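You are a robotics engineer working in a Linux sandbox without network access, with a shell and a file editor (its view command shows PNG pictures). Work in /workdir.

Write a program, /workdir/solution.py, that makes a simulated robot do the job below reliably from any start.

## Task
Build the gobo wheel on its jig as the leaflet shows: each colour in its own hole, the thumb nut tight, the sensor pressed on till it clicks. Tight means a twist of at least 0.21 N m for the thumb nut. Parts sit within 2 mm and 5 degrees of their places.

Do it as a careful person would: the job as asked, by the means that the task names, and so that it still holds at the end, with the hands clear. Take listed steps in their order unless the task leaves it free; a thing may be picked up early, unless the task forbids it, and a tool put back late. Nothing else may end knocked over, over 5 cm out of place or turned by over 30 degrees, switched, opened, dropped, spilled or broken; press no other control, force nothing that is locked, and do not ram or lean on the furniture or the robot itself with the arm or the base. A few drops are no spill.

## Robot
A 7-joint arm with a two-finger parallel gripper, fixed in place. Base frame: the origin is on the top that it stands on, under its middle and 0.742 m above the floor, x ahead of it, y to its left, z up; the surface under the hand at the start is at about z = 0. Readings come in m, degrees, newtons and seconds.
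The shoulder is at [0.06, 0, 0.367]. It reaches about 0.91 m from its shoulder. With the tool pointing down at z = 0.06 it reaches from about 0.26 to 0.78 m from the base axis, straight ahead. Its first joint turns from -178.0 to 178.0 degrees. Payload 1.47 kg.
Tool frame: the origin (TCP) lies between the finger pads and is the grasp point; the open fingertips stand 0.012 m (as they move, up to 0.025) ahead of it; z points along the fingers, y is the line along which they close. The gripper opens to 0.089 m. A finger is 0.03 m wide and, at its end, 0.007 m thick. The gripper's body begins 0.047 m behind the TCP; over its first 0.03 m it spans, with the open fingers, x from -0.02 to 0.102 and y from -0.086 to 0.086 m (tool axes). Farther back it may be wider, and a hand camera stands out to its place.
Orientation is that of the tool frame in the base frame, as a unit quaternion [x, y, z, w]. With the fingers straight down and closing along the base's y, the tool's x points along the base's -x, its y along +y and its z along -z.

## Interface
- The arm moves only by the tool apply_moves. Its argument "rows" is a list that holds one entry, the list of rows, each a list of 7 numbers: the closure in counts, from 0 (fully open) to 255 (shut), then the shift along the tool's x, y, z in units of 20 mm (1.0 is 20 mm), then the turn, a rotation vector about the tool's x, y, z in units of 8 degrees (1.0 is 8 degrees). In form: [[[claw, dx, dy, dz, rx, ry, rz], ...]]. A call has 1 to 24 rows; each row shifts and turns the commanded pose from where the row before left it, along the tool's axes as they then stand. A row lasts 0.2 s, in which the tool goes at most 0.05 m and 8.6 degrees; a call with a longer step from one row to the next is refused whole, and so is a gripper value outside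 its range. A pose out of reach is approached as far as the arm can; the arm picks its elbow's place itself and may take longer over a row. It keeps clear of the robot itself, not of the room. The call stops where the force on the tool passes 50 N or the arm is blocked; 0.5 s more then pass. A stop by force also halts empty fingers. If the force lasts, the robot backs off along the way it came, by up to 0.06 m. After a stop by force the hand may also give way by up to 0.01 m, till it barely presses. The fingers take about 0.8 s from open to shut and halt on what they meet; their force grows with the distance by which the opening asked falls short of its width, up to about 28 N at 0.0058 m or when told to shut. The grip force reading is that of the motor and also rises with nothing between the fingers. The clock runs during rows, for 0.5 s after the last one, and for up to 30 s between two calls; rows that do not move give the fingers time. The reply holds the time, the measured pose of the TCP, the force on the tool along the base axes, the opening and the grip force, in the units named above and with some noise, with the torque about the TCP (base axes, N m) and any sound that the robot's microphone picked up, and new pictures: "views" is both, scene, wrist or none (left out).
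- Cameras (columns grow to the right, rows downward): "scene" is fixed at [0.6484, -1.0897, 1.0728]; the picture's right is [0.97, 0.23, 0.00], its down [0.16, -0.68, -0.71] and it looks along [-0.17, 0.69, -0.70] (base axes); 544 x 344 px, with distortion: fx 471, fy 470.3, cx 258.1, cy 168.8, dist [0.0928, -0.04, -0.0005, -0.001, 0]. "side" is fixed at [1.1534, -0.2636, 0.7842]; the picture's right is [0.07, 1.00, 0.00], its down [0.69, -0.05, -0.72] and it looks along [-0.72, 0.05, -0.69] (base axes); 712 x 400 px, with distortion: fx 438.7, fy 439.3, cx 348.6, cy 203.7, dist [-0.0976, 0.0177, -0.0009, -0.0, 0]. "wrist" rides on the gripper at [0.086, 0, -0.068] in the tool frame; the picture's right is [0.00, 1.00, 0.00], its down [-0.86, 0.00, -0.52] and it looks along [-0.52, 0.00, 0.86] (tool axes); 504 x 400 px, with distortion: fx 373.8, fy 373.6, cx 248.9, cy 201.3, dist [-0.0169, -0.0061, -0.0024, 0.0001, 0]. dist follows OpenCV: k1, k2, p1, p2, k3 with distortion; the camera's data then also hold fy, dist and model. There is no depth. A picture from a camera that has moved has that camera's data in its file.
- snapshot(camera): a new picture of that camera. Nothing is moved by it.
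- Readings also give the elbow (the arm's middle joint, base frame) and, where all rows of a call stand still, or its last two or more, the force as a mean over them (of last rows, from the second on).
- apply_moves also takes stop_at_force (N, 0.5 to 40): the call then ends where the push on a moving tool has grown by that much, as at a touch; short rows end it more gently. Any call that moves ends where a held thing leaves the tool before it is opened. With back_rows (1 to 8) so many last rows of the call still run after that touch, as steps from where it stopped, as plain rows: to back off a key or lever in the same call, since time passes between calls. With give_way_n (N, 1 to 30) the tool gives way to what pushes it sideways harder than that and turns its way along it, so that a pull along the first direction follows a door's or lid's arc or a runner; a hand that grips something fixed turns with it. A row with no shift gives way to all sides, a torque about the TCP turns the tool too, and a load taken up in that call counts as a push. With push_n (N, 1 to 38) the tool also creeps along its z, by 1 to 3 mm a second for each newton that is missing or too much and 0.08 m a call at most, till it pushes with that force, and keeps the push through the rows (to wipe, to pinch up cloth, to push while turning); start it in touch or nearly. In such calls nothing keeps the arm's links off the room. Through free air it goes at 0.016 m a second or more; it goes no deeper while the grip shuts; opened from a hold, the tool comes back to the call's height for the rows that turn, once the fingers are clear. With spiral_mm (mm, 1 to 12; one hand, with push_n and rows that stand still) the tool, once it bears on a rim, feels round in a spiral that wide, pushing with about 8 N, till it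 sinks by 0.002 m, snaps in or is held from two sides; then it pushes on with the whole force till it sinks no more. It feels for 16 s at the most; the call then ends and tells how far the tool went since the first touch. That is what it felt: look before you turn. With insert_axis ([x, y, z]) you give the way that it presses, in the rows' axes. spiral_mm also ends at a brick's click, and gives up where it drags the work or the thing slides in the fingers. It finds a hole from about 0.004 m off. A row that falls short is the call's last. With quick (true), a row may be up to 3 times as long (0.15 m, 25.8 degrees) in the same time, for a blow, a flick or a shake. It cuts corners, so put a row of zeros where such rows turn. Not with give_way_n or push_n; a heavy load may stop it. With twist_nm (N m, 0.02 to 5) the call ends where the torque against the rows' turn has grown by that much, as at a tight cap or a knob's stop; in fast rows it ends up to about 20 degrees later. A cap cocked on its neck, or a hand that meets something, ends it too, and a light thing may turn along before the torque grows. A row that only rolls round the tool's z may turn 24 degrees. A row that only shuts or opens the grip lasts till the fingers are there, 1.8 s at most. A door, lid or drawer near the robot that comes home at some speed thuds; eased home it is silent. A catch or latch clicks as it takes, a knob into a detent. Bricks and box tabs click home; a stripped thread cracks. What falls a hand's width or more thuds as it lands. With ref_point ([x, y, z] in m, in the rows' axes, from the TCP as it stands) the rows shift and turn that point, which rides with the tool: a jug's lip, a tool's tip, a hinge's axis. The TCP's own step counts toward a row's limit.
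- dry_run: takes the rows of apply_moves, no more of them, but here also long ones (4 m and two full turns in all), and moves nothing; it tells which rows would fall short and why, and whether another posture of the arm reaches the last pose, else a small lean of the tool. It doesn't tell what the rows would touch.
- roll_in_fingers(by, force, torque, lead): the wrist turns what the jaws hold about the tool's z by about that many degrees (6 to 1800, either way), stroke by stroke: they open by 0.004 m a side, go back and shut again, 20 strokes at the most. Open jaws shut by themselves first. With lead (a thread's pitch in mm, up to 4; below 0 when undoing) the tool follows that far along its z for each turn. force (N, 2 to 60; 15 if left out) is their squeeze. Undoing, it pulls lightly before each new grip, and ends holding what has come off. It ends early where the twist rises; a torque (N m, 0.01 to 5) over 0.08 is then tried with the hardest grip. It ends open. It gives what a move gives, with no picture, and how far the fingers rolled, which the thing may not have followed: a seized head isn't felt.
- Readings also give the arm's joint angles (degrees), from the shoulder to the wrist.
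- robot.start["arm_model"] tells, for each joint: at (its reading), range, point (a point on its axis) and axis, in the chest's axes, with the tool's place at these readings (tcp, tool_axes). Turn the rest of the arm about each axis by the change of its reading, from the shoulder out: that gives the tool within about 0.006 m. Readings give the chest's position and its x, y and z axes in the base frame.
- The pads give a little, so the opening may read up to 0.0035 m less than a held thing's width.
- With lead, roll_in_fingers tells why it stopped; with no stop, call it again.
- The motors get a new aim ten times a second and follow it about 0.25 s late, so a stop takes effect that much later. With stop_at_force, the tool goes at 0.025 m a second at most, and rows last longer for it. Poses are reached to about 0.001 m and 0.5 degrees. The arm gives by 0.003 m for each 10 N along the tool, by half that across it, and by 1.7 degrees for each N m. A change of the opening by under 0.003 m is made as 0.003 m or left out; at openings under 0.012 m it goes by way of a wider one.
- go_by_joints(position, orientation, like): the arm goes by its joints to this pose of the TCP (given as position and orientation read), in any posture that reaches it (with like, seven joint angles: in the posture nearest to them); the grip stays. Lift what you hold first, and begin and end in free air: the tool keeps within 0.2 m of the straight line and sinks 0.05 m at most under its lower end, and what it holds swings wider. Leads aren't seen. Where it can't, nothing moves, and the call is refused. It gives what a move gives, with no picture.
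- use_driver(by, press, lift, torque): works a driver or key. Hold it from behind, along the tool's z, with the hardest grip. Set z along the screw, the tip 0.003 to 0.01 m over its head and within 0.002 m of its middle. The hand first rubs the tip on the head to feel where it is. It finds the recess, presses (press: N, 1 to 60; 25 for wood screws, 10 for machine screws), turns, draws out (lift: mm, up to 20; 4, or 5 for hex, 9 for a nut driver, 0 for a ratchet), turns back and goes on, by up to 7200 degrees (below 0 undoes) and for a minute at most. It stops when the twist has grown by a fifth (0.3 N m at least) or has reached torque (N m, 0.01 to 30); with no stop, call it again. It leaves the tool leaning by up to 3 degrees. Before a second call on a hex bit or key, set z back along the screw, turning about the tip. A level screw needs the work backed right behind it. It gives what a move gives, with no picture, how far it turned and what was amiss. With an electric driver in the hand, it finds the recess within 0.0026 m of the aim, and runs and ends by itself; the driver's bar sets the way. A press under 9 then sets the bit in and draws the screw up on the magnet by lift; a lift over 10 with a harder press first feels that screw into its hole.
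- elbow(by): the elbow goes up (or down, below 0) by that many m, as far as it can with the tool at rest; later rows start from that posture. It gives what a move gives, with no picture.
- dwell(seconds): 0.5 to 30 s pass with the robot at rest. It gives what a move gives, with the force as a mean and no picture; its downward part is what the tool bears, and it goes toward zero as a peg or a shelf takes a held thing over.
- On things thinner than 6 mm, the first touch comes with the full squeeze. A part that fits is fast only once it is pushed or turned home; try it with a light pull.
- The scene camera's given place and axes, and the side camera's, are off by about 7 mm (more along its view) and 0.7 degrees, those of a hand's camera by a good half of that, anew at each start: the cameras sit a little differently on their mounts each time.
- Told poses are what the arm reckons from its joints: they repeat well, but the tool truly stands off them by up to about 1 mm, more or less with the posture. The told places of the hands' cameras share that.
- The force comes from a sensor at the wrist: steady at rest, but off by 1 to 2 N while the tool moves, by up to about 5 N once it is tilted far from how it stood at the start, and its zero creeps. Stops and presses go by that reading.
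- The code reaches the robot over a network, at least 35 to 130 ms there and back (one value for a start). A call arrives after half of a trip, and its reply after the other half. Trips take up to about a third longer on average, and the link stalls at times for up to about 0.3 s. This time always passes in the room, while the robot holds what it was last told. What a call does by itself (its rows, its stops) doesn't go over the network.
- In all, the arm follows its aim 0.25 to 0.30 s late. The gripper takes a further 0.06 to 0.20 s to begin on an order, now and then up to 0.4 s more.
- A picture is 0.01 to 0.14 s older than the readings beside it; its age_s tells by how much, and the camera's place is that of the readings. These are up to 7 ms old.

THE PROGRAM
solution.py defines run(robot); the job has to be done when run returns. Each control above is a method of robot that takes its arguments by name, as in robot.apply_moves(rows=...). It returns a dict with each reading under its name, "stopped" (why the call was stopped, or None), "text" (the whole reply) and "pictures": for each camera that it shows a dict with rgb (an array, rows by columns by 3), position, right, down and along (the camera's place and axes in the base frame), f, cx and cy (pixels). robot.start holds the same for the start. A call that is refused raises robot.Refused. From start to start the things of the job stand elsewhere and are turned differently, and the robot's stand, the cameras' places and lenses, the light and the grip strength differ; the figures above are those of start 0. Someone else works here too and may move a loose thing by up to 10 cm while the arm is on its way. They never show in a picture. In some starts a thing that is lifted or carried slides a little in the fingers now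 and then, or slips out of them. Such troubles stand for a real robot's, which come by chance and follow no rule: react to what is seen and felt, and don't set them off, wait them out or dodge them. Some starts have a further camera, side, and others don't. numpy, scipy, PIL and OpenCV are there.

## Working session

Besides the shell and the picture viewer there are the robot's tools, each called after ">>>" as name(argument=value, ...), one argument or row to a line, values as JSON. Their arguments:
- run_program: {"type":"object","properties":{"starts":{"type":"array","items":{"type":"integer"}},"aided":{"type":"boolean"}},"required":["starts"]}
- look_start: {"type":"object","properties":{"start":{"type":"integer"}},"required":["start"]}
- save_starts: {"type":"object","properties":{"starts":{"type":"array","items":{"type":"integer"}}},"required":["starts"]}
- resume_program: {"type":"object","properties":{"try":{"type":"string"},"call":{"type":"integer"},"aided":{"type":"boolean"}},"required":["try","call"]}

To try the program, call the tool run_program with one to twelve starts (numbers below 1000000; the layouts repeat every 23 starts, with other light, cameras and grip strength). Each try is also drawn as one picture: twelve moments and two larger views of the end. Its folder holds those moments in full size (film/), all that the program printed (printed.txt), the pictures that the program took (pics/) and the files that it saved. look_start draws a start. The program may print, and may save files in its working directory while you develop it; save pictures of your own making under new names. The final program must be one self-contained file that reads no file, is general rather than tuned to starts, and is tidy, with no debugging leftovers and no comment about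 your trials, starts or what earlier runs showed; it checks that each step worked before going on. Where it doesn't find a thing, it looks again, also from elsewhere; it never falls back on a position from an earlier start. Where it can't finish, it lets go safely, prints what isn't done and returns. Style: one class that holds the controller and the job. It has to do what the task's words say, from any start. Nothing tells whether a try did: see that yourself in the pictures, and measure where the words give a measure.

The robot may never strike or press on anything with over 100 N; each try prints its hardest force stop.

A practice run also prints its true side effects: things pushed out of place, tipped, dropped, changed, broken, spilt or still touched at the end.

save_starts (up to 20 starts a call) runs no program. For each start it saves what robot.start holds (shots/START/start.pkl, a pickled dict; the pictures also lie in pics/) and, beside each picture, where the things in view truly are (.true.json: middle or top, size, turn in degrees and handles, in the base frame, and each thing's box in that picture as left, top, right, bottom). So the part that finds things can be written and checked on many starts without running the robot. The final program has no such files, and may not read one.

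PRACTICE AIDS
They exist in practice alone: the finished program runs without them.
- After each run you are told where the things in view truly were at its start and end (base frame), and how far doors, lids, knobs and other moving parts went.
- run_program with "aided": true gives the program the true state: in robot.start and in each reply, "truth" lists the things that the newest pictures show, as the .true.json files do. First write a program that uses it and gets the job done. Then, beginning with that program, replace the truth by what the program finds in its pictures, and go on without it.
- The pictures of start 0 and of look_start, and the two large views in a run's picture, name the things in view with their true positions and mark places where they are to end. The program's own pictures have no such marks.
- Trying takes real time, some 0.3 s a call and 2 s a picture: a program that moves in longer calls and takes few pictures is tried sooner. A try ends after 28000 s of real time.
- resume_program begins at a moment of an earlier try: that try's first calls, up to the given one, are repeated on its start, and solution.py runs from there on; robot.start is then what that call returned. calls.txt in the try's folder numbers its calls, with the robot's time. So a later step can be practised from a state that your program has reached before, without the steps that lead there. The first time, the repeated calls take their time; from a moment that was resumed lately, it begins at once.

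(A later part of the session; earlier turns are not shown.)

```bash
cd /workdir && wc -l src/*.py && cat src/a_head.py src/b_vision.py
```

```text
  176 src/a_head.py
  366 src/b_vision.py
  152 src/c_plan.py
  514 src/d_job.py
   68 src/z_dev.py
 1276 total
"""Builds the gobo wheel on its jig, guided by the wrist camera and the force sensor.

Lengths are in metres and angles in degrees, except that shapes are written in mm.
A frame is a 4 x 4 matrix.  A hand pose is (x, y, z, yaw, tilt): the camera side of the hand
faces yaw, the fingers lean that way by tilt, and they always close along a level line.
"""
from colorsys import rgb_to_hsv
from contextlib import suppress
from itertools import product
from types import SimpleNamespace

import cv2
import numpy as np
from scipy.optimize import least_squares, linear_sum_assignment
from scipy.spatial import ConvexHull
from scipy.spatial.transform import Rotation

MM = 0.001
REACH = np.array([-0.3, -0.9]), np.array([0.96, 0.9])
FAINT_EDGE = 3.0
MAP_CELL = 0.01
UNKNOWN_HEIGHT = 0.15
MOUNT_DOUBT = (3, 3, 8, 0.5, 0.5, 0.5)
HELD_DOUBT = (3, 3, 3, 4, 4, 3)


# ---------------------------------------------------------------- frames and shapes

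def frame(x=0.0, y=0.0, z=0.0, yaw=0.0, pitch=0.0, roll=0.0):
    result = np.eye(4)
    result[:3, :3] = Rotation.from_euler("ZYX", [yaw, pitch, roll], degrees=True).as_matrix()
    result[:3, 3] = x, y, z
    return result


def hand_frame(pose):
    x, y, z, yaw, tilt = pose
    return frame(x, y, z, yaw, -tilt, 180.0)


def moved(place, points):
    return np.asarray(points) @ place[:3, :3].T + place[:3, 3]


def yaw_of(place):
    return np.degrees(np.arctan2(place[1, 0], place[0, 0]))


def apart(first, second):
    return np.linalg.norm(first[:2, 3] - second[:2, 3])


def wrapped(angle, period=360.0):
    return (angle + period / 2) % period - period / 2


def polar(radius, angle):
    return radius * np.array([np.cos(np.radians(angle)), np.sin(np.radians(angle))])


def ring(radius, z, centre=(0, 0), count=32):
    """Edge samples of a level circle: rows of a point and its tangent."""
    out = polar(1.0, np.arange(count) * 360 / count).T
    points = np.c_[centre + radius * out, np.full(count, z)]
    return np.c_[points * MM, -out[:, 1], out[:, 0], np.zeros(count)]


def line(start, end, count):
    start, along = np.array(start, float), np.subtract(end, start)
    points = start + np.linspace(0.12, 0.88, count)[:, None] * along
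    return np.c_[points * MM, np.tile(along / np.linalg.norm(along), (count, 1))]


def rectangle(x0, x1, half_y, z, count):
    corners = [(x0, -half_y, z), (x1, -half_y, z), (x1, half_y, z), (x0, half_y, z)]
    return np.vstack([line(corners[i - 1], corners[i], count) for i in range(4)])


def box(xs, ys, zs):
    """Corners of a convex solid."""
    return np.array(list(product(xs, ys, zs)), float) * MM


def drum(radius, z0, z1, centre=(0, 0)):
    return np.vstack([ring(radius, z, centre, 16)[:, :3] for z in (z0, z1)])


# ---------------------------------------------------------------- the job, as the leaflet shows it

HOLE_ORDER = ["red", "white", "green", "orange", "purple", "yellow", "blue", "pink"]
GOBO_STEPS = ["orange", "green", "white", "red", "pink", "blue", "yellow", "purple"]
STEPS = ["carrier", *GOBO_STEPS, "disc", "collar", "nut", "sensor"]
PLATES = ["carrier", "disc"]
HOLES = {colour: polar(56, 40 * (i + 1)) for i, colour in enumerate(HOLE_ORDER)}

JIG_EDGES = np.vstack([
    rectangle(-100, 116.5, 75, 8, 16), rectangle(-28.5, 28.5, 28.5, 50, 6), ring(22, 58),
    rectangle(81.5, 106.5, 12.5, 61.6, 4),
    *[ring(3.6, 9.8, centre, 8) for centre in product((-88, 104.3), (-63, 63))]])
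JIG_SOLIDS = [box((-100, 116.5), (-75, 75), (0, 10)), box((-29, 29), (-29, 29), (0, 58)),
              box((81.5, 106.5), (-12.5, 12.5), (0, 70)), drum(5, 58, 110)]


CARRIER_ROUND = np.vstack([ring(77.7, 4, count=64), ring(19.3, 16), ring(5.4, 16, count=12)])
CARRIER_EDGES = np.vstack([
    CARRIER_ROUND, ring(3.2, 16, (0, -14), 16), ring(10.6, 4, (56, 0)),
    *[ring(13.9, 4, centre, 20) for centre in HOLES.values()]])
DISC_ROUND = np.vstack([ring(43.3, 3, count=48), ring(15.5, 13, count=24), ring(5.3, 13, count=12)])
DISC_EDGES = np.vstack([DISC_ROUND, *[ring(7.6, 3, polar(28.85, 60 * i), 12) for i in range(6)]])
SENSOR_EDGES = np.vstack([rectangle(-9.75, 9.75, 11.75, 21, 8), rectangle(-22, -9.75, 4.3, 10, 4)])


def part(edges, foot, probe, solids, grips, seat, hue=None, outline=None, period=0):
    """What is known of a part.

    edges: those of its top; foot: the lower rim of what is gripped, of which only the near side shows;
    outline: edges that look alike at any yaw; period: of its yaw, 0 if round;
    probe: where its colour shows; hue: None for a white, grey or black part;
    grips: width between the jaws, height of the fingertips, and the hand's yaws against the part;
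    seat: where its foot ends, in the frame of the jig.
    """
    corners = np.vstack(solids)
    return SimpleNamespace(
        edges=edges, foot=foot, outline=edges if outline is None else outline, period=period,
        probe=probe[:, :3], hue=hue, solids=solids, seat=np.array(seat) * MM,
        grips=[(width * MM, tips * MM, turns) for width, tips, turns in grips],
        radius=np.hypot(*corners[:, :2].T).max(), height=corners[:, 2].max())


ANY_YAW = range(0, 360, 10)
GOBO_EDGES = np.vstack([ring(16, 18), ring(11.9, 18)])
GOBO_HUES = dict(red=1, orange=23, yellow=53, green=127, blue=222, purple=266, pink=329, white=None)
PARTS = {
    **{colour: part(GOBO_EDGES, ring(16, 6), ring(14, 18), [drum(16, 0, 18)], [(32, 8.5, ANY_YAW)],
                    (*HOLES[colour], 56), hue) for colour, hue in GOBO_HUES.items()},
    "carrier": part(CARRIER_EDGES, ring(19.3, 4), ring(33, 4), [drum(77.7, 0, 4), drum(19.3, 0, 16)],
                    [(38.6, 6.5, ANY_YAW)], (0, 0, 58), outline=CARRIER_ROUND, period=360),
    "disc": part(DISC_EDGES, ring(15.5, 3), ring(40, 3), [drum(43.3, 0, 3), drum(15.5, 0, 13)],
                 [(31, 5.5, ANY_YAW)], (0, 0, 74), outline=DISC_ROUND, period=60),
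    "collar": part(np.vstack([ring(10.7, 10), ring(5.2, 10, count=20)]), ring(10.7, 0), ring(8, 10),
                   [drum(10.7, 0, 10)], [(21.4, 2.5, ANY_YAW)], (0, 0, 87)),
    "nut": part(np.vstack([ring(14.6, 13), ring(5.25, 13, count=20)]), ring(14.6, 0), ring(10, 13),
                [drum(14.6, 0, 13)], [(29.2, 4, ANY_YAW)], (0, 0, 97), hue=45),
    "sensor": part(SENSOR_EDGES, rectangle(-9.75, 9.75, 11.75, 0, 8), ring(6, 21),
                   [box((-9.75, 9.75), (-11.75, 11.75), (0, 21)), box((-22, 0), (-4.3, 4.3), (0, 10))],
                   [(23.5, 7, (0, 180)), (19.5, 12.5, (90, 270))], (94, 0, 62), hue=185,
                   outline=ring(11, 21), period=360),
}
SENSOR_LAMP = ring(0.7, 21.5, (3.9, 6.2), 4)[:, :3]


def on_leaflet(across, up):
    return across, -96.5 + up * 0.5, 4.5 + up * 0.866


LEAFLET_EDGES = np.vstack([
    *[line(on_leaflet(-250, up), on_leaflet(250, up), 12) for up in (0, 94, 182, 270, 300)],
    *[line(on_leaflet(across, -20), on_leaflet(across, 300), 12) for across in (-210, 0, 210)]])
LEAFLET_PRINT = np.array([(*on_leaflet(across, up), 0, 0, 0) for across in np.linspace(-175, 175, 7)
                          for up in (45, 138, 226, 275)]) * MM
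LEAFLET_NORMAL = np.array([0, -0.866, 0.5])
LEAFLET_SOLID = np.array([(x, y, z) for x in (-212, 212)
                          for y, z in ((-102, 0), (50, 268), (60, 268), (100, 0))]) * MM
STAND_SOLIDS = [box((-140, 140), (-130, 217), (68, 104)), drum(112, 0, 70),
                drum(75, 100, 430, (60, 0)), drum(50, 100, 900, (-110, 170))]


def fingertip(opening):
    """How far the fingertips stand ahead of the TCP."""
    return np.interp(opening / MM, [0, 16, 30, 37, 47, 68, 89], [24.5, 25.4, 25, 24.6, 23.4, 19.5, 12.6]) * MM


def finger_solids(opening):
    outline = ((0, 0), (7, 0), (14, 24), (14, 60), (0, 60))
    return [np.array([(x * MM, side * (opening / 2 + y * MM), fingertip(opening) - back * MM)
                      for x in (-15, 15) for y, back in outline]) for side in (1, -1)]


# ---------------------------------------------------------------- pictures

def pixels(view, points, camera=None):
    """Where points of the base frame show in a view; those behind it land far outside."""
    camera = view.camera if camera is None else camera
    local = (points - camera[:3, 3]) @ camera[:3, :3]
    depth = local[..., 2:]
    uv = local[..., :2] / np.maximum(depth, 1e-3) * view.focal + view.centre
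    return np.where(depth > 1e-3, uv, -1e4)


def sample(image, uv):
    grid = np.ascontiguousarray(uv, np.float32).reshape(len(uv), -1, 2)
    values = cv2.remap(image, grid, None, cv2.INTER_LINEAR)
    return values.reshape(uv.shape[:-1] + image.shape[2:])


def covered(view, solids, margin=3):
    """The view with those pixels struck out in which the solids show."""
    hidden = np.zeros(view.usable.shape, np.uint8)
    for corners in solids:
        local = (corners - view.camera[:3, 3]) @ view.camera[:3, :3]
        front, back = local[local[:, 2] > 0.005], local[local[:, 2] <= 0.005]
        if len(front):
            cuts = [a + (b - a) * (a[2] - 0.005) / (a[2] - b[2]) for a in front for b in back]
            uv = pixels(view, np.vstack([front, *cuts]), np.eye(4))
            cv2.fillConvexPoly(hidden, cv2.convexHull(uv.round().astype(np.int32)), 1)
    hidden = cv2.dilate(hidden, np.ones((2 * margin + 1,) * 2, np.uint8))
    return SimpleNamespace(**{**vars(view), "usable": view.usable * (1 - hidden)})


def edge_field(rgb):
    """Per pixel, the edge's direction as a doubled angle, of length near 1 if clear, and edge density."""
    smooth = cv2.GaussianBlur(rgb, (0, 0), 0.9)
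    gx, gy = (cv2.Sobel(smooth, cv2.CV_32F, *order, scale=1 / 8) for order in ((1, 0), (0, 1)))
    xx, yy, xy = (gx * gx).mean(2), (gy * gy).mean(2), (gx * gy).mean(2)
    field = np.dstack([yy - xx, -2 * xy]) / (xx + yy + FAINT_EDGE ** 2)[..., None]
    return np.dstack([field, cv2.GaussianBlur(np.linalg.norm(field, axis=2), (0, 0), 10)])


def make_view(picture):
    focal = np.array([picture["f"], picture.get("fy", picture["f"])])
    centre = np.array([picture["cx"], picture["cy"]])
    matrix = np.array([[focal[0], 0, centre[0]], [0, focal[1], centre[1]], [0, 0, 1]])
    raw = np.asarray(picture["rgb"], np.float32)
    lookup, _ = cv2.initUndistortRectifyMap(matrix, np.array(picture.get("dist", np.zeros(5))), None,
                                            matrix, raw.shape[1::-1], cv2.CV_32FC2)
    rgb = cv2.remap(raw, lookup, None, cv2.INTER_CUBIC, borderMode=cv2.BORDER_REPLICATE)
    usable = cv2.remap(np.ones(raw.shape[:2], np.float32), lookup, None, cv2.INTER_NEAREST)
    camera = np.eye(4)
    camera[:3] = np.transpose([picture[key] for key in ("right", "down", "along", "position")])
    return SimpleNamespace(rgb=rgb, field=edge_field(rgb), focal=focal, centre=centre, camera=camera,
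                           usable=cv2.erode(usable, np.ones((7, 7), np.uint8), borderValue=0))


def level_grid(low, high, cell, z=0.0):
    xs, ys = (np.arange(a, b + cell / 2, cell) for a, b in zip(low, high))
    return np.dstack([*np.meshgrid(xs, ys), np.full((len(ys), len(xs)), z)])


def around(place, span, cell):
    return level_grid(place[:2, 3] - span, place[:2, 3] + span, cell, place[2, 3]).reshape(-1, 3)


def match(view, edges, spots, turns):
    """For each turn and spot of a shape: the share of its samples that agree, and that are in view.

    An edge sample agrees by its direction; a sample with no tangent stands for printed matter.
    """
    field = np.dstack([view.field, np.ones_like(view.usable)]) * view.usable[..., None]
    to_camera = view.camera[:3, :3]
    origins = np.float32((spots - view.camera[:3, 3]) @ to_camera).T[..., None]
    (fx, fy), (cx, cy) = view.focal.tolist(), view.centre.tolist()
    agree, seen = np.zeros((2, len(turns), len(spots)))
    for (k, turn), first in product(enumerate(turns), range(0, len(spots), 2000)):
        points, tangents = (np.float32(part @ turn[:3, :3].T @ to_camera).T[:, None]
                            for part in (edges[:, :3], edges[:, 3:]))
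        x, y, z = origins[:, first:first + 2000] + points
        z = np.maximum(z, 1e-4)
        x, y = x / z, y / z
        found = cv2.remap(field, x * fx + cx, y * fy + cy, cv2.INTER_LINEAR)
        a, b = tangents[0] - x * tangents[2], tangents[1] - y * tangents[2]
        along = (found[..., 0] * (a * a - b * b) + found[..., 1] * 2 * a * b) / (a * a + b * b + 1e-9)
        agree[k, first:first + 2000] = np.where(edges[:, 3:].any(1), along, found[..., 2]).mean(1)
        seen[k, first:first + 2000] = found[..., 3].mean(1)
    return agree, seen


def support(views, edges, spots, turns):
    """How well a shape shows in the views taken together; one that is barely in view scores low."""
    agree, seen = np.sum([match(view, edges, spots, turns) for view in views], 0)
    return agree / np.maximum(seen, 0.7)


def best_place(scores, spots, turns):
    turn, spot = np.unravel_index(scores.argmax(), scores.shape)
    return frame(*spots[spot]) @ turns[turn], scores.max()


def yaws(step, middle=0.0, span=180.0):
    return [frame(yaw=middle + angle) for angle in np.arange(-span, span, step)]


def peaks(view, edges, least, z=0.0):
    """The spots at that height at which a round shape shows best in a view."""
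    cell = 1.7 * (view.camera[2, 3] - z) / view.focal[0]
    middle = view.camera[:2, 3]
    grid = level_grid(np.maximum(middle - 320 * cell, REACH[0]), np.minimum(middle + 320 * cell, REACH[1]), cell, z)
    near = (np.abs(pixels(view, grid + edges[:, :3].mean(0)) - view.centre) < 1.05 * view.centre).all(2)
    scores = np.zeros(near.shape, np.float32)
    scores[near] = support([view], edges[::2], grid[near], [np.eye(4)])[0]
    tops = (scores > least) & (scores == cv2.dilate(scores, np.ones((7, 7), np.uint8)))
    return grid[tops][np.argsort(-scores[tops])[:30]]


def find_jig(views):
    """The jig's place and how well it shows, sought from round things as large as its flange."""
    spots = np.vstack([peaks(view, ring(22, 58, count=48), 0.3)[:8] for view in views])
    if not len(spots):
        return np.eye(4), 0.0
    place, _ = best_place(support(views, JIG_EDGES, spots, yaws(2)), spots, yaws(2))
    spots, turns = around(place, 0.004, 0.001), yaws(0.5, yaw_of(place), 3)
    return best_place(support(views, JIG_EDGES, spots, turns), spots, turns)


def find_leaflet(views):
    """The leaflet's place and how well it shows: first by its print, then by its lines."""
    def scores(edges, spots, turns, chance):
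        total = 0.0
        for view in views:
            sight = view.camera[:3, 3] - spots - [0, 0, 0.13]
            normals = np.array([turn[:3, :3] @ LEAFLET_NORMAL for turn in turns])
            facing = np.maximum(normals @ sight.T, 0) / np.maximum(np.linalg.norm(sight, axis=1), 0.3) ** 3
            agree, seen = match(view, edges, spots, turns)
            total = total + facing * (agree - chance * seen)
        return total

    spots, turns = level_grid(*REACH, 0.03).reshape(-1, 3), yaws(10)
    place, _ = best_place(scores(LEAFLET_PRINT, spots, turns, 0.3), spots, turns)
    spots, turns = around(place, 0.075, 0.003), yaws(1, yaw_of(place), 15)
    place, _ = best_place(scores(LEAFLET_EDGES, spots, turns, 0.2), spots, turns)
    return place, shows(views, LEAFLET_EDGES, place)


def nudge(change):
    """The frame of a small shift and turn (a rotation vector in radians)."""
    result = np.eye(4)
    result[:3, :3], result[:3, 3] = cv2.Rodrigues(change[3:])[0], change[:3]
    return result


def nearest_edges(view, uv, normals, reach):
    """The strongest edge near each pixel, across the given normal, and whether there is one."""
    steps = np.arange(-reach - 1, reach + 1.01, 0.25)
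    profiles = sample(view.rgb, uv[:, None] + normals[:, None] * steps[:, None])
    profiles = cv2.GaussianBlur(profiles, (9, 1), 2.5, borderType=cv2.BORDER_REPLICATE)
    contrast = np.linalg.norm(profiles[:, 8:] - profiles[:, :-8], axis=2)
    crest = (contrast[:, 1:-1] >= contrast[:, 2:]) & (contrast[:, 1:-1] > contrast[:, :-2])
    strength = contrast[:, 1:-1] * crest * np.exp(-(steps[5:-5] / reach) ** 2)
    found = uv + normals * steps[5:-5][strength.argmax(1), None]
    return found, (strength.max(1) > 2 * FAINT_EDGE) & (sample(view.usable, found)[:] > 0.99)


def fit(views, edges, place, doubt, mount_doubt=(0,) * 6, reaches=(5, 3, 2, 2)):
    """Lays a shape onto its edges in the views: its place, and the correction to the camera's mount.

    Each doubt holds the expected errors along and about the three own axes, in mm and degrees.
    """
    scale = np.r_[doubt, mount_doubt] * np.tile(np.repeat([MM, np.pi / 180], 3), 2)
    free = np.flatnonzero(scale)

    def project(change, shift=0.0):
        points = moved(place @ nudge(change[:6]), edges[:, :3] + shift * edges[:, 3:])
        return np.array([pixels(view, points, view.camera @ nudge(change[6:])) for view in views])

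    change = np.zeros(12)
    for reach in reaches:
        uv = project(change)
        along = project(change, 1e-4) - uv
        normals = along[..., ::-1] * [1, -1] / (np.linalg.norm(along, axis=2, keepdims=True) + 1e-12)
        found, valid = map(np.array, zip(*[nearest_edges(*each, reach) for each in zip(views, uv, normals)]))
        slopes = np.array([((project(change + 0.01 * scale * np.eye(12)[k]) - uv) * normals).sum(2)[valid] / 0.01
                           for k in free]).T
        gaps, now = ((found - uv) * normals).sum(2)[valid], change[free] / scale[free]
        step = np.zeros(len(free))
        for tolerance in (reach, reach / 2, 1.0, 0.6, 0.5, 0.5):
            weighted = slopes.T / (1 + ((gaps - slopes @ step) / tolerance) ** 2)
            step = np.linalg.solve(weighted @ slopes + np.eye(len(free)), weighted @ gaps - now)
        change[free] += step * scale[free]
    return place @ nudge(change[:6]), nudge(change[6:])


def calibrate(views, jig):
    """The jig's exact place and the correction to the camera's mount, from views taken at several yaws."""
    pairs = []
    for view in views:
        spots = np.vstack([around(jig, 0.021, 0.0015) + view.camera[:3, 2] * depth * MM for depth in range(-24, 25, 8)])
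        turns = yaws(1.5, yaw_of(jig), 4.5)
        own, _ = best_place(support([view], JIG_EDGES, spots, turns), spots, turns)
        own, _ = fit([view], JIG_EDGES, own, (2, 2, 6, 1, 1, 1))
        pairs.append((view, pixels(view, moved(own, JIG_EDGES[:, :3]))))

    def solution(change):
        scaled = change * np.r_[4, 4, 2, MOUNT_DOUBT] * np.repeat([MM, 1, MM, np.pi / 180], [2, 1, 3, 3])
        return jig @ frame(*scaled[:2], yaw=scaled[2]), nudge(scaled[3:])

    def misses(change):
        place, mount = solution(change)
        points = moved(place, JIG_EDGES[:, :3])
        return np.concatenate([change, *((pixels(view, points, view.camera @ mount) - uv).ravel() / 3
                                         for view, uv in pairs)])

    jig, mount = solution(least_squares(misses, np.zeros(9), loss="soft_l1").x)
    views = [SimpleNamespace(**{**vars(view), "camera": view.camera @ mount}) for view in views]
    jig, rest = fit(views, JIG_EDGES, jig, (2, 2, 0, 0, 0, 1), MOUNT_DOUBT, reaches=(3, 2, 2))
    return jig, mount @ rest


def shows(views, edges, place):
    turn = place.copy()
    turn[:3, 3] = 0
    return support(views, edges, place[None, :3, 3], [turn]).item()


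def near_edges(view, name, place):
    """A part's edges that a close view has a clear sight of."""
    shape = PARTS[name]
    to_camera = moved(np.linalg.inv(place), view.camera[:3, 3]) - shape.foot[:, :3]
    facing = (np.cross(shape.foot[:, 3:], [0, 0, 1]) * to_camera).sum(1) > 0.015
    edges = np.vstack([shape.edges, shape.foot[facing]])
    return edges[sample(view.usable, pixels(view, moved(place, edges[:, :3]))) > 0.99]


def locate(view, name, place, span):
    """A standing part's exact place within that span of a rough one in a close view, and how well it shows."""
    edges, turning = near_edges(view, name, place), bool(PARTS[name].period)
    if len(edges) < 12:
        return place, 0.0
    spots, turns = around(place, span, 0.0005), yaws(2, yaw_of(place) + 1, 7) if turning else [np.eye(4)]
    place, _ = best_place(support([view], edges, spots, turns), spots, turns)
    place, _ = fit([view], edges, place, (1, 1, 0, 0, 0, 2 * turning), reaches=(3, 2, 2))
    return place, shows([view], edges, place)


def colour_at(view, points):
    uv = pixels(view, points)
    usable = sample(view.usable, uv) > 0.99
    return np.median(sample(view.rgb, uv)[usable], 0) if usable.any() else np.zeros(3)


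def paper_white(views, leaflet):
    """The colour of the leaflet's bare paper, against which all colours are judged."""
    points = moved(leaflet, [on_leaflet(*spot) for spot in product(range(-190, 191, 10), range(15, 290, 10))]
                   * np.array(MM))
    found = []
    for view in views:
        if (view.camera[:3, 3] - points[0]) @ leaflet[:3, :3] @ LEAFLET_NORMAL > 0.05:
            uv = pixels(view, points)
            found.extend(sample(view.rgb, uv)[sample(view.usable, uv) > 0.99])
    found = np.array(found)
    return np.median(found[found.sum(1) > np.percentile(found.sum(1), 60)], 0)


def likeness(name, colour):
    """From 0 to 1, how well a white-balanced colour suits a part."""
    hue, saturation, value = rgb_to_hsv(*colour)
    if PARTS[name].hue is None:
        return np.clip((0.26 - saturation) / 0.1, 0, 1) * (value > 0.55 or name in PLATES)
    miss = wrapped(360 * hue - PARTS[name].hue)
    return np.exp(-(miss / 20) ** 4) * np.clip((saturation - 0.08) / 0.15, 0, 1)


def rules_out(name, colour):
    """Whether a colour clearly belongs to another part; glare and deep shade leave that open."""
    return rgb_to_hsv(*colour)[1] > 0.35 and likeness(name, colour) < 0.3


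def settle_on(views, name, place):
    """A part's exact place near a rough one, with its yaw if that matters, and how well it shows."""
    shape = PARTS[name]
    if name == "sensor":
        spots, turns = around(place, 0.004, 0.001), yaws(4)
        scores = support(views, shape.edges, spots, turns)
        for row, turn in zip(scores, turns):
            lamp = moved(frame(*spots[row.argmax()]) @ turn, SENSOR_LAMP)
            red, green, _ = np.mean([colour_at(view, lamp) for view in views], 0)
            row += 0.5 * (red - green) / (red + green + 1)
        place, _ = best_place(scores, spots, turns)
    else:
        place, _ = fit(views, shape.outline, place, (2, 2, 0, 0, 0, 0), reaches=(3, 2))
        if shape.period:
            spots, turns = place[None, :3, 3], yaws(1, 0, shape.period / 2)
            place, _ = best_place(support(views, shape.edges, spots, turns), spots, turns)
    if shape.period:
        place, _ = fit(views, shape.edges, place, (1.5, 1.5, 0, 0, 0, 3), reaches=(2, 2))
    return place, shows(views, shape.edges, place)


def sightings(view, names, white, believed, z=0.0):
    """Everything in a view that is shaped like one of the named parts."""
    found = []
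    for kin in {id(PARTS[name].edges): name for name in names}.values():
        shape = PARTS[kin]
        spots = peaks(view, shape.outline, 0.3 if kin == "sensor" else 0.45, z)
        if kin == "sensor":
            spots = [spot for spot in spots if likeness(kin, colour_at(view, spot + shape.probe) / white) > 0.2]
        if kin in believed and shape.period:
            spots = [*spots, believed[kin][:3, 3]]
        for spot in spots:
            place, score = settle_on([view], kin, frame(*spot))
            if score > 0.5:
                colour = colour_at(view, moved(place, shape.probe)) / white
                found.append(SimpleNamespace(edges=shape.edges, place=place, score=score, colour=colour))
    return found


def identify(found, names, believed):
    """Shares the sighted things out among the named parts; a part's last known place counts for it."""
    plates = [(sight.place, PARTS[name].radius) for sight in found for name in PLATES
              if sight.edges is PARTS[name].edges and sight.score > 0.6]
    things = []
    for sight in sorted(found, key=lambda each: -each.score):
        if sight.edges is CARRIER_EDGES or sight.edges is DISC_EDGES or all(
                apart(place, sight.place) > radius for place, radius in plates):
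            thing = next((each for each in things if apart(each[0].place, sight.place) < 0.012), [])
            if not thing:
                things.append(thing)
            thing.append(sight)
    merits, choices = np.zeros((len(names), len(things))), {}
    for (i, name), (k, thing) in product(enumerate(names), enumerate(things)):
        sights = [sight for sight in thing if sight.edges is PARTS[name].edges]
        if not sights or sights[0].score < thing[0].score - 0.15:
            continue
        colour = max((sight.colour for sight in sights if sight.score > 0.7 * sights[0].score),
                     key=lambda each: rgb_to_hsv(*each)[1])
        suits = likeness(name, colour)
        stayed = name in believed and apart(believed[name], sights[0].place) < 0.012
        if stayed and not rules_out(name, colour):
            suits = 1.0
        if sights[0].score * suits > 0.5:
            merits[i, k] = sights[0].score * suits + 0.3 * stayed + 0.02 * min(len(sights), 3)
            choices[i, k] = sights[0]
    return {names[i]: choices[i, k] for i, k in zip(*linear_sum_assignment(-merits)) if (i, k) in choices}


def map_table(views, known, table_colour):
    """On a 1 cm grid: how high unknown things may stand, and where the bare top has been seen.

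    Whatever lies on a line of sight to the bare top, the plain floor or a known thing is free air.
    """
    grid = level_grid(*REACH, MAP_CELL)
    heights, bare = np.full(grid.shape[:2], UNKNOWN_HEIGHT), np.zeros(grid.shape[:2], bool)
    for view in views:
        rgb = cv2.GaussianBlur(view.rgb, (0, 0), 2) + 1
        ratio = np.log(rgb / table_colour)
        top = (np.ptp(ratio, axis=2) < 0.1) & (np.abs(ratio.mean(2) + 0.25) < 0.65)
        top = cv2.morphologyEx(np.float32(top), cv2.MORPH_OPEN, np.ones((9, 9), np.uint8))
        plain = (view.field[..., 2] < 0.28) & (np.ptp(ratio, axis=2) < 0.45)
        unknown = covered(view, known, 6).usable
        free = np.maximum.reduce([top, plain, 1 - unknown]) * view.usable
        bare |= sample(top * unknown, pixels(view, grid)) > 0.99
        for z in np.arange(0, UNKNOWN_HEIGHT, 0.01):
            heights = np.where(sample(free, pixels(view, grid + [0, 0, z])) > 0.99, np.minimum(heights, z), heights)
    return cv2.dilate(heights, np.ones((3, 3), np.uint8)), bare
```

```bash
cd /workdir && cat src/c_plan.py src/z_dev.py x_drop.py mk.sh build.sh
```

```text
# ---------------------------------------------------------------- room for the hand

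SHOULDER = np.array([0.06, 0.0, 0.367])
UPPER_ARM, FOREARM, WRIST_OFFSET, WRIST_TO_TCP = 0.298, 0.351, 0.076, 0.247
WRIST_RADIUS, FOREARM_RADIUS = 0.055, 0.065
MOST_TWIST = 160.0


def bearing(point):
    """Distance and direction of a point from the arm's first axis."""
    x, y = point[0] - SHOULDER[0], point[1] - SHOULDER[1]
    return np.hypot(x, y), np.degrees(np.arctan2(y, x))


def pose_at(radius, direction, z, twist=0.0, tilt=0.0):
    """A hand pose about the arm's first axis; with no twist the camera is on the far side."""
    return np.array([*(SHOULDER[:2] + polar(radius, direction)), z, direction + twist, tilt])


def about_arm(pose):
    radius, direction = bearing(pose)
    return np.array([radius, direction, pose[2], wrapped(pose[3] - direction), pose[4]])


def pose_of(tool):
    return np.array([*tool[:3, 3], yaw_of(tool), np.degrees(np.arcsin(tool[2, 0]))])


def raised(pose, by):
    return pose + [0, 0, by, 0, 0]


def drawn_back(pose, by):
    return pose - np.r_[by * hand_frame(pose)[:3, 2], 0, 0]


def looking_at(point, distance, twist, tilt):
    """The hand pose from which the wrist camera has a point a little above the picture's middle."""
    pose = np.array([0, 0, 0, bearing(point)[1] + twist, tilt])
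    pose[:3] = point - moved(hand_frame(pose), [0.086 - 0.42 * distance, 0, -0.068 + 0.91 * distance])
    return pose


def swing(poses, shift, turn):
    """The poses, in steps no longer than given, of a swing about the arm's first axis."""
    steps = []
    for start, end in zip(poses, poses[1:]):
        a, b = about_arm(start), about_arm(end)
        change = b - a
        length = np.linalg.norm([change[0], np.radians(change[1]) * max(a[0], b[0]), change[2]])
        count = int(max(length / shift, np.hypot(change[1] + change[3], change[4]) / turn)) + 1
        steps += [pose_at(*(a + change * (i + 1) / count)) for i in range(count)]
    return np.array(steps)


def skin(xs, ys, zs):
    """Points on the faces of a box, about 12 mm apart."""
    axes = [np.linspace(low, high, int((high - low) / 12) + 2) for low, high in (xs, ys, zs)]
    return np.array([point for point in product(*axes)
                     if any(value in limits for value, limits in zip(point, (xs, ys, zs)))]) * MM


HAND_BODY = np.vstack([skin((-25, 25), (-50, 50), (-90, -47)), skin((72, 108), (-24, 24), (-98, -58)),
                       skin((40, 75), (-8, 8), (-125, -100)), skin((-55, -33), (-20, 20), (-125, -85))])


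def hand_points(opening):
    tip, half = fingertip(opening) / MM, opening / 2 / MM
    outline = [(half + out, tip - back) for out, back in
               ((0, 0), (7, 0), (0, 8), (8, 8), (0, 16), (9, 16), (0, 24), (14, 24), (14, 34), (22, 45))]
    outline += [(39 + 0.9 * half, -38)] + [(50 + 0.82 * half, z) for z in (-50, -64, -78, -90)]
    return np.vstack([np.array([(x, side * y, z) for x in np.linspace(-15, 15, 5)
                                for y, z in outline for side in (1, -1)]) * MM, HAND_BODY])


def unit(vectors):
    return vectors / np.linalg.norm(vectors, axis=-1, keepdims=True)


def arm_spheres(tools):
    """Spheres along wrist and forearm for each tool frame, their radii, and which frames are in reach.

    The arm picks its elbow's place itself, so the forearm is taken swung out to either side.
    """
    axis = tools[:, :3, 2]
    wrist = tools[:, :3, 3] - WRIST_TO_TCP * axis
    outward = (wrist - SHOULDER) * [1, 1, 0]
    joint = wrist - WRIST_OFFSET * unit(outward - (outward * axis).sum(1, keepdims=True) * axis)
    span = np.linalg.norm(joint - SHOULDER, axis=1, keepdims=True)
    along = (joint - SHOULDER) / span
    upward = unit([0, 0, 1] - along[:, 2:] * along)
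    foot = (span ** 2 + UPPER_ARM ** 2 - FOREARM ** 2) / (2 * span)
    bend = np.sqrt(np.maximum(UPPER_ARM ** 2 - foot ** 2, 0))
    centres = [tools[:, :3, 3] - back * axis for back in (0.115, 0.15, 0.19, 0.23, 0.27)]
    for side in (-0.7, 0, 0.7):
        elbow = SHOULDER + foot * along + bend * unit(upward + side * np.cross(along, upward))
        swung = joint + 0.04 * side * np.cross(along, upward)
        centres += [swung + share * (elbow - swung) for share in (0, 0.2, 0.4, 0.6)]
    twist = wrapped(np.degrees(np.arctan2(tools[:, 1, 0], tools[:, 0, 0]) - np.arctan2(*outward.T[1::-1])))
    in_reach = (span[:, 0] < UPPER_ARM + FOREARM - 0.004) & (np.abs(twist) < MOST_TWIST) & (
        np.linalg.norm(outward, axis=1) > 0.215)
    return np.stack(centres, 1), np.repeat([WRIST_RADIUS, FOREARM_RADIUS], [5, 12]), in_reach


def gaps(poses, points, solids, heights):
    """For each hand pose: its gap to each solid and to the table, its depth in unknown space, its reach.

    The robot's own solids come first; the arm itself keeps its forearm off those.
    """
    tools = np.array([hand_frame(pose) for pose in poses])
    centres, radii, in_reach = arm_spheres(tools)
    cloud = np.concatenate([points @ tools[:, :3, :3].transpose(0, 2, 1) + tools[:, None, :3, 3], centres], 1)
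    radii = np.r_[np.zeros(len(points)), radii]
    solids = STAND_SOLIDS + solids
    result = np.full((len(poses), len(solids) + 1), 0.05)
    for k, (column, corners) in enumerate(zip(result.T, solids)):
        near = ((cloud > corners.min(0) - 0.05 - radii[:, None])
                & (cloud < corners.max(0) + 0.05 + radii[:, None])).all(2)
        near &= (radii < FOREARM_RADIUS) | (k >= len(STAND_SOLIDS))
        which, point = np.nonzero(near)
        planes = ConvexHull(corners).equations
        np.minimum.at(column, which, (cloud[near] @ planes[:, :3].T + planes[:, 3]).max(1) - radii[point])
    lowest = cloud[..., 2] - radii
    result[:, -1] = lowest.min(1)
    unknown = sample(np.float32(heights), (cloud[..., :2] - REACH[0]) / MAP_CELL)
    return result, np.maximum(unknown - np.maximum(lowest, 0.015), 0).max(1), in_reach


def ways(start, goal):
    """Ways from one hand pose to another, the lowest and most direct first."""
    def leads(pose, z):
        above = raised(pose, max(z - pose[2], 0))
        radius, direction, height, twist, tilt = about_arm(above)
        easy = pose_at(np.clip(radius, 0.33, 0.62), direction, height, twist, np.clip(tilt, -12, 12))
        return [[above]] if np.allclose(easy[[0, 1, 4]], above[[0, 1, 4]]) else [[above], [easy], [above, easy]]

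    yield [start, goal]
    for z in (0.08, 0.1, 0.115, 0.13, 0.145, 0.16, 0.19, 0.23, 0.28, 0.34, 0.42):
        if z > min(start[2], goal[2]):
            for out, back in product(leads(start, z), leads(goal, z)):
                yield [start, *out, *back[::-1], goal]


def grasp_pose(place, width, tips, turn, tilt):
    """The hand pose that takes a standing part; a leaning hand meets it with its fingers' low corners."""
    pose = np.array([0, 0, 0, yaw_of(place) + turn, tilt])
    off_middle = -11 * MM * np.clip(tilt / 30, -1, 1)
    height = tips + (15 * MM - abs(off_middle)) * abs(np.sin(np.radians(tilt)))
    pose[:3] = place[:3, 3] + [0, 0, height] - moved(hand_frame(pose), [off_middle, 0, fingertip(width)])
    return pose


# ---- development instrumentation (not in the final program)
import pickle as _pk, time as _time, functools as _ft
np.set_printoptions(precision=4, suppress=True, linewidth=220)
_B = GoboWheelBuilder
import builtins as _bi
_TR = []
def print(*a):
    _TR.append(" ".join(map(str, a)))
    if str(a[0]).startswith(("Stopped", "The gobo", "LOST")): _bi.print(*a)
_LOG = []
def _f(x):
    if isinstance(x, np.ndarray) and x.shape == (4, 4):
        return "<%.1f %.1f %.1f y%.1f t%.1f>" % (*(x[:3, 3] * 1000), yaw_of(x), np.degrees(np.arccos(min(1, abs(x[2, 2])))))
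    if isinstance(x, np.ndarray) and x.shape == (5,):
        return "(%.1f %.1f %.1f y%.1f t%.1f tw%.0f)" % (*(x[:3] * 1000), x[3], x[4], about_arm(x)[3])
    if isinstance(x, SimpleNamespace):
        return "view" if hasattr(x, "rgb") else "{" + " ".join(f"{k}={_f(v)}" for k, v in vars(x).items()) + "}"
    if isinstance(x, float): return "%.4f" % x
    if isinstance(x, (list, tuple)) and len(x) > 4: return f"[{len(x)}]"
    if isinstance(x, (list, tuple)): return "[" + " ".join(map(_f, x)) + "]"
    return str(x)[:150]
def _trace(name, after=None):
    inner = getattr(_B, name, None)
    if inner is None: return
    def outer(self, *a, **k):
        t0 = _time.process_time()
        r = inner(self, *a, **k)
        print("%6.1f" % self.reply["time_s"], name, *[_f(x) for x in a if not callable(x)], "->", _f(r), after(self) if after else "", "cpu%.1f" % (_time.process_time() - t0))
        return r
    setattr(_B, name, outer)
_pos = lambda s: _f(pose_of(s.tool)) + " F" + str(s.reply["contact_force"]) + " o%.1f" % (s.opening * 1000)
_trace("travel", lambda s: "q" + str([round(q) for q in s.reply["joint angles"]]))
_trace("feel", lambda s: _pos(s) + (" foot%.1f" % (s.foot_above_seat() * 1000) if s.held else ""))
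for _n in ("note_grip", "check_grip"): _trace(_n, lambda s: _f(s.held) + " o%.1f" % (s.opening * 1000))
_trace("follow_carrier", lambda s: _f(np.linalg.inv(s.jig) @ s.fitted["carrier"]))
_trace("study_table", lambda s: f"jig {_f(s.jig)} mount {s.mount[:3,3]*1000} {Rotation.from_matrix(s.mount[:3,:3]).as_rotvec(degrees=True)} white {s.white}\n" + " ".join(f"{n}{_f(p)}" for n, p in s.loose.items()))
for _n in ("find_parts", "search", "take_up", "set_aside", "lower_onto_seat", "let_go", "sits_right", "unwind", "recover", "rescue"): _trace(_n)
def _log_fit(self, name, view, seen, score):
    free, _ = fit([view], PARTS[name].edges, seen, HELD_DOUBT, reaches=(3, 2, 2))
    base = self.fitted["carrier"] if name in HOLES else self.jig
    want = frame(*moved(base, PARTS[name].seat * [1, 1, 0])[:2], PARTS[name].seat[2], yaw_of(self.jig))
    print("   FIT", name, _f(np.linalg.inv(want) @ seen), "free", _f(np.linalg.inv(want) @ free), "shows %.2f %.2f" % (score, shows([view], PARTS[name].edges, free)))
_B.log_fit = _log_fit
_look = _B.look
def _look2(self):
    v = _look(self)
    _LOG.append(dict(t=self.reply["time_s"], pic=self.reply["pictures"]["wrist"], tool=self.tool, opening=self.opening, mount=self.mount, truth=self.reply.get("truth"),
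                     held=self.held and dict(vars(self.held)), loose=dict(self.loose), fitted=dict(self.fitted), jig=self.jig, leaflet=self.leaflet, white=self.white, note=getattr(self, 'note', None)))
    return v
_B.look = _look2
_take = _B.take
def _take2(self, reply, aim=None):
    if reply.get("heard"): print("   HEARD", reply["heard"], reply["time_s"])
    if reply.get("stopped") and "as much as was asked" not in reply["stopped"]: print("   STOPPED", reply["stopped"], reply["time_s"])
    if "elbow" in reply["text"][:60]: print("   ELBOW", reply["time_s"], reply["joint angles"])
    return _take(self, reply, aim)
_B.take = _take2
def _main(b): b.build()
#EXTRA
def run(robot):
    b = GoboWheelBuilder(robot)
    try:
        _main(b)
    finally:
        if _LOG: _LOG[-1].update(heights=b.heights, bare=b.bare)
        _pk.dump(_LOG, open("log.pkl", "wb")); open("trace.txt", "w").write("\n".join(_TR) + "\n")
def _main(b):
    b.unwind(); b.study_table()
    rng = np.random.default_rng(int(b.jig[0, 3] * 1e6))
    k = [0, 2, 3, 4, 5, 6][rng.integers(6)]
    for name in STEPS[:k]: b.fit_part(name)
    rest = STEPS[k:]
    if k == 0: rest = ["carrier", "disc", "sensor", "red", "white", "nut"]
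    for name in rest:
        try:
            b.pick(name)
            had = "carrier" in b.fitted
            if not had: b.fitted["carrier"] = b.jig @ frame(z=.058)
            poses, costs = b.seat_poses(name, b.held.grip)
            if not had: del b.fitted["carrier"]
            hover = (0.017 if name in HOLES else 0.014 if name == "sensor" else 0.116 - PARTS[name].seat[2])
            goal = raised(poses[np.argmin(costs)], hover)
            way = b.route(goal)
            if way is None: b.set_aside(); continue
            steps = list(swing(way, 0.04, 8))
            near = [i for i, p in enumerate(steps) if np.linalg.norm(p[:2] - b.jig[:2, 3]) < 0.16] or [len(steps) - 1]
            i = max(near[rng.integers(len(near))] - 2, 0)
            steps += [steps[-1]] * 3
            tools = [hand_frame(p) for p in steps[:i + 3]]
            if len(tools) > 20: b.follow(tools[:-20]); tools = tools[-20:]
            rows = b.rows_through(tools)
            for r in rows[-3:]: r[0] = 60
            b.held = None; b.claw = 60
            b.take(b.robot.apply_moves(rows=[rows]), tools[-1])
        except (Slipped, RuntimeError) as e:
            print("LOST real", name, e)
        spot = np.r_[b.tool[:2, 3], 0.03]
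        b.loose.pop(name, None)
        b.rise(0.06); b.set_jaws(0.089)
        b.note = name
        for twist, tilt in ((0, 15), (-90, 0), (90, 0), (0, -15)):
            b.look_at(spot, 0.3, twist, tilt)
        b.note = None
#!/bin/bash
# mk.sh [extra.py]: dev build
cd /workdir && cat src/[a-y]_*.py src/z_dev.py > solution.py && ./build.sh
if [ -n "$1" ]; then python3 - "$1" <<'P'
import sys
s=open('solution.py').read(); open('solution.py','w').write(s.replace('#EXTRA',open(sys.argv[1]).read()))
P
fi
python3 -c "import solution"
#!/bin/bash
cd /workdir && cat src/[a-y]_*.py > ${1:-core.py}
```

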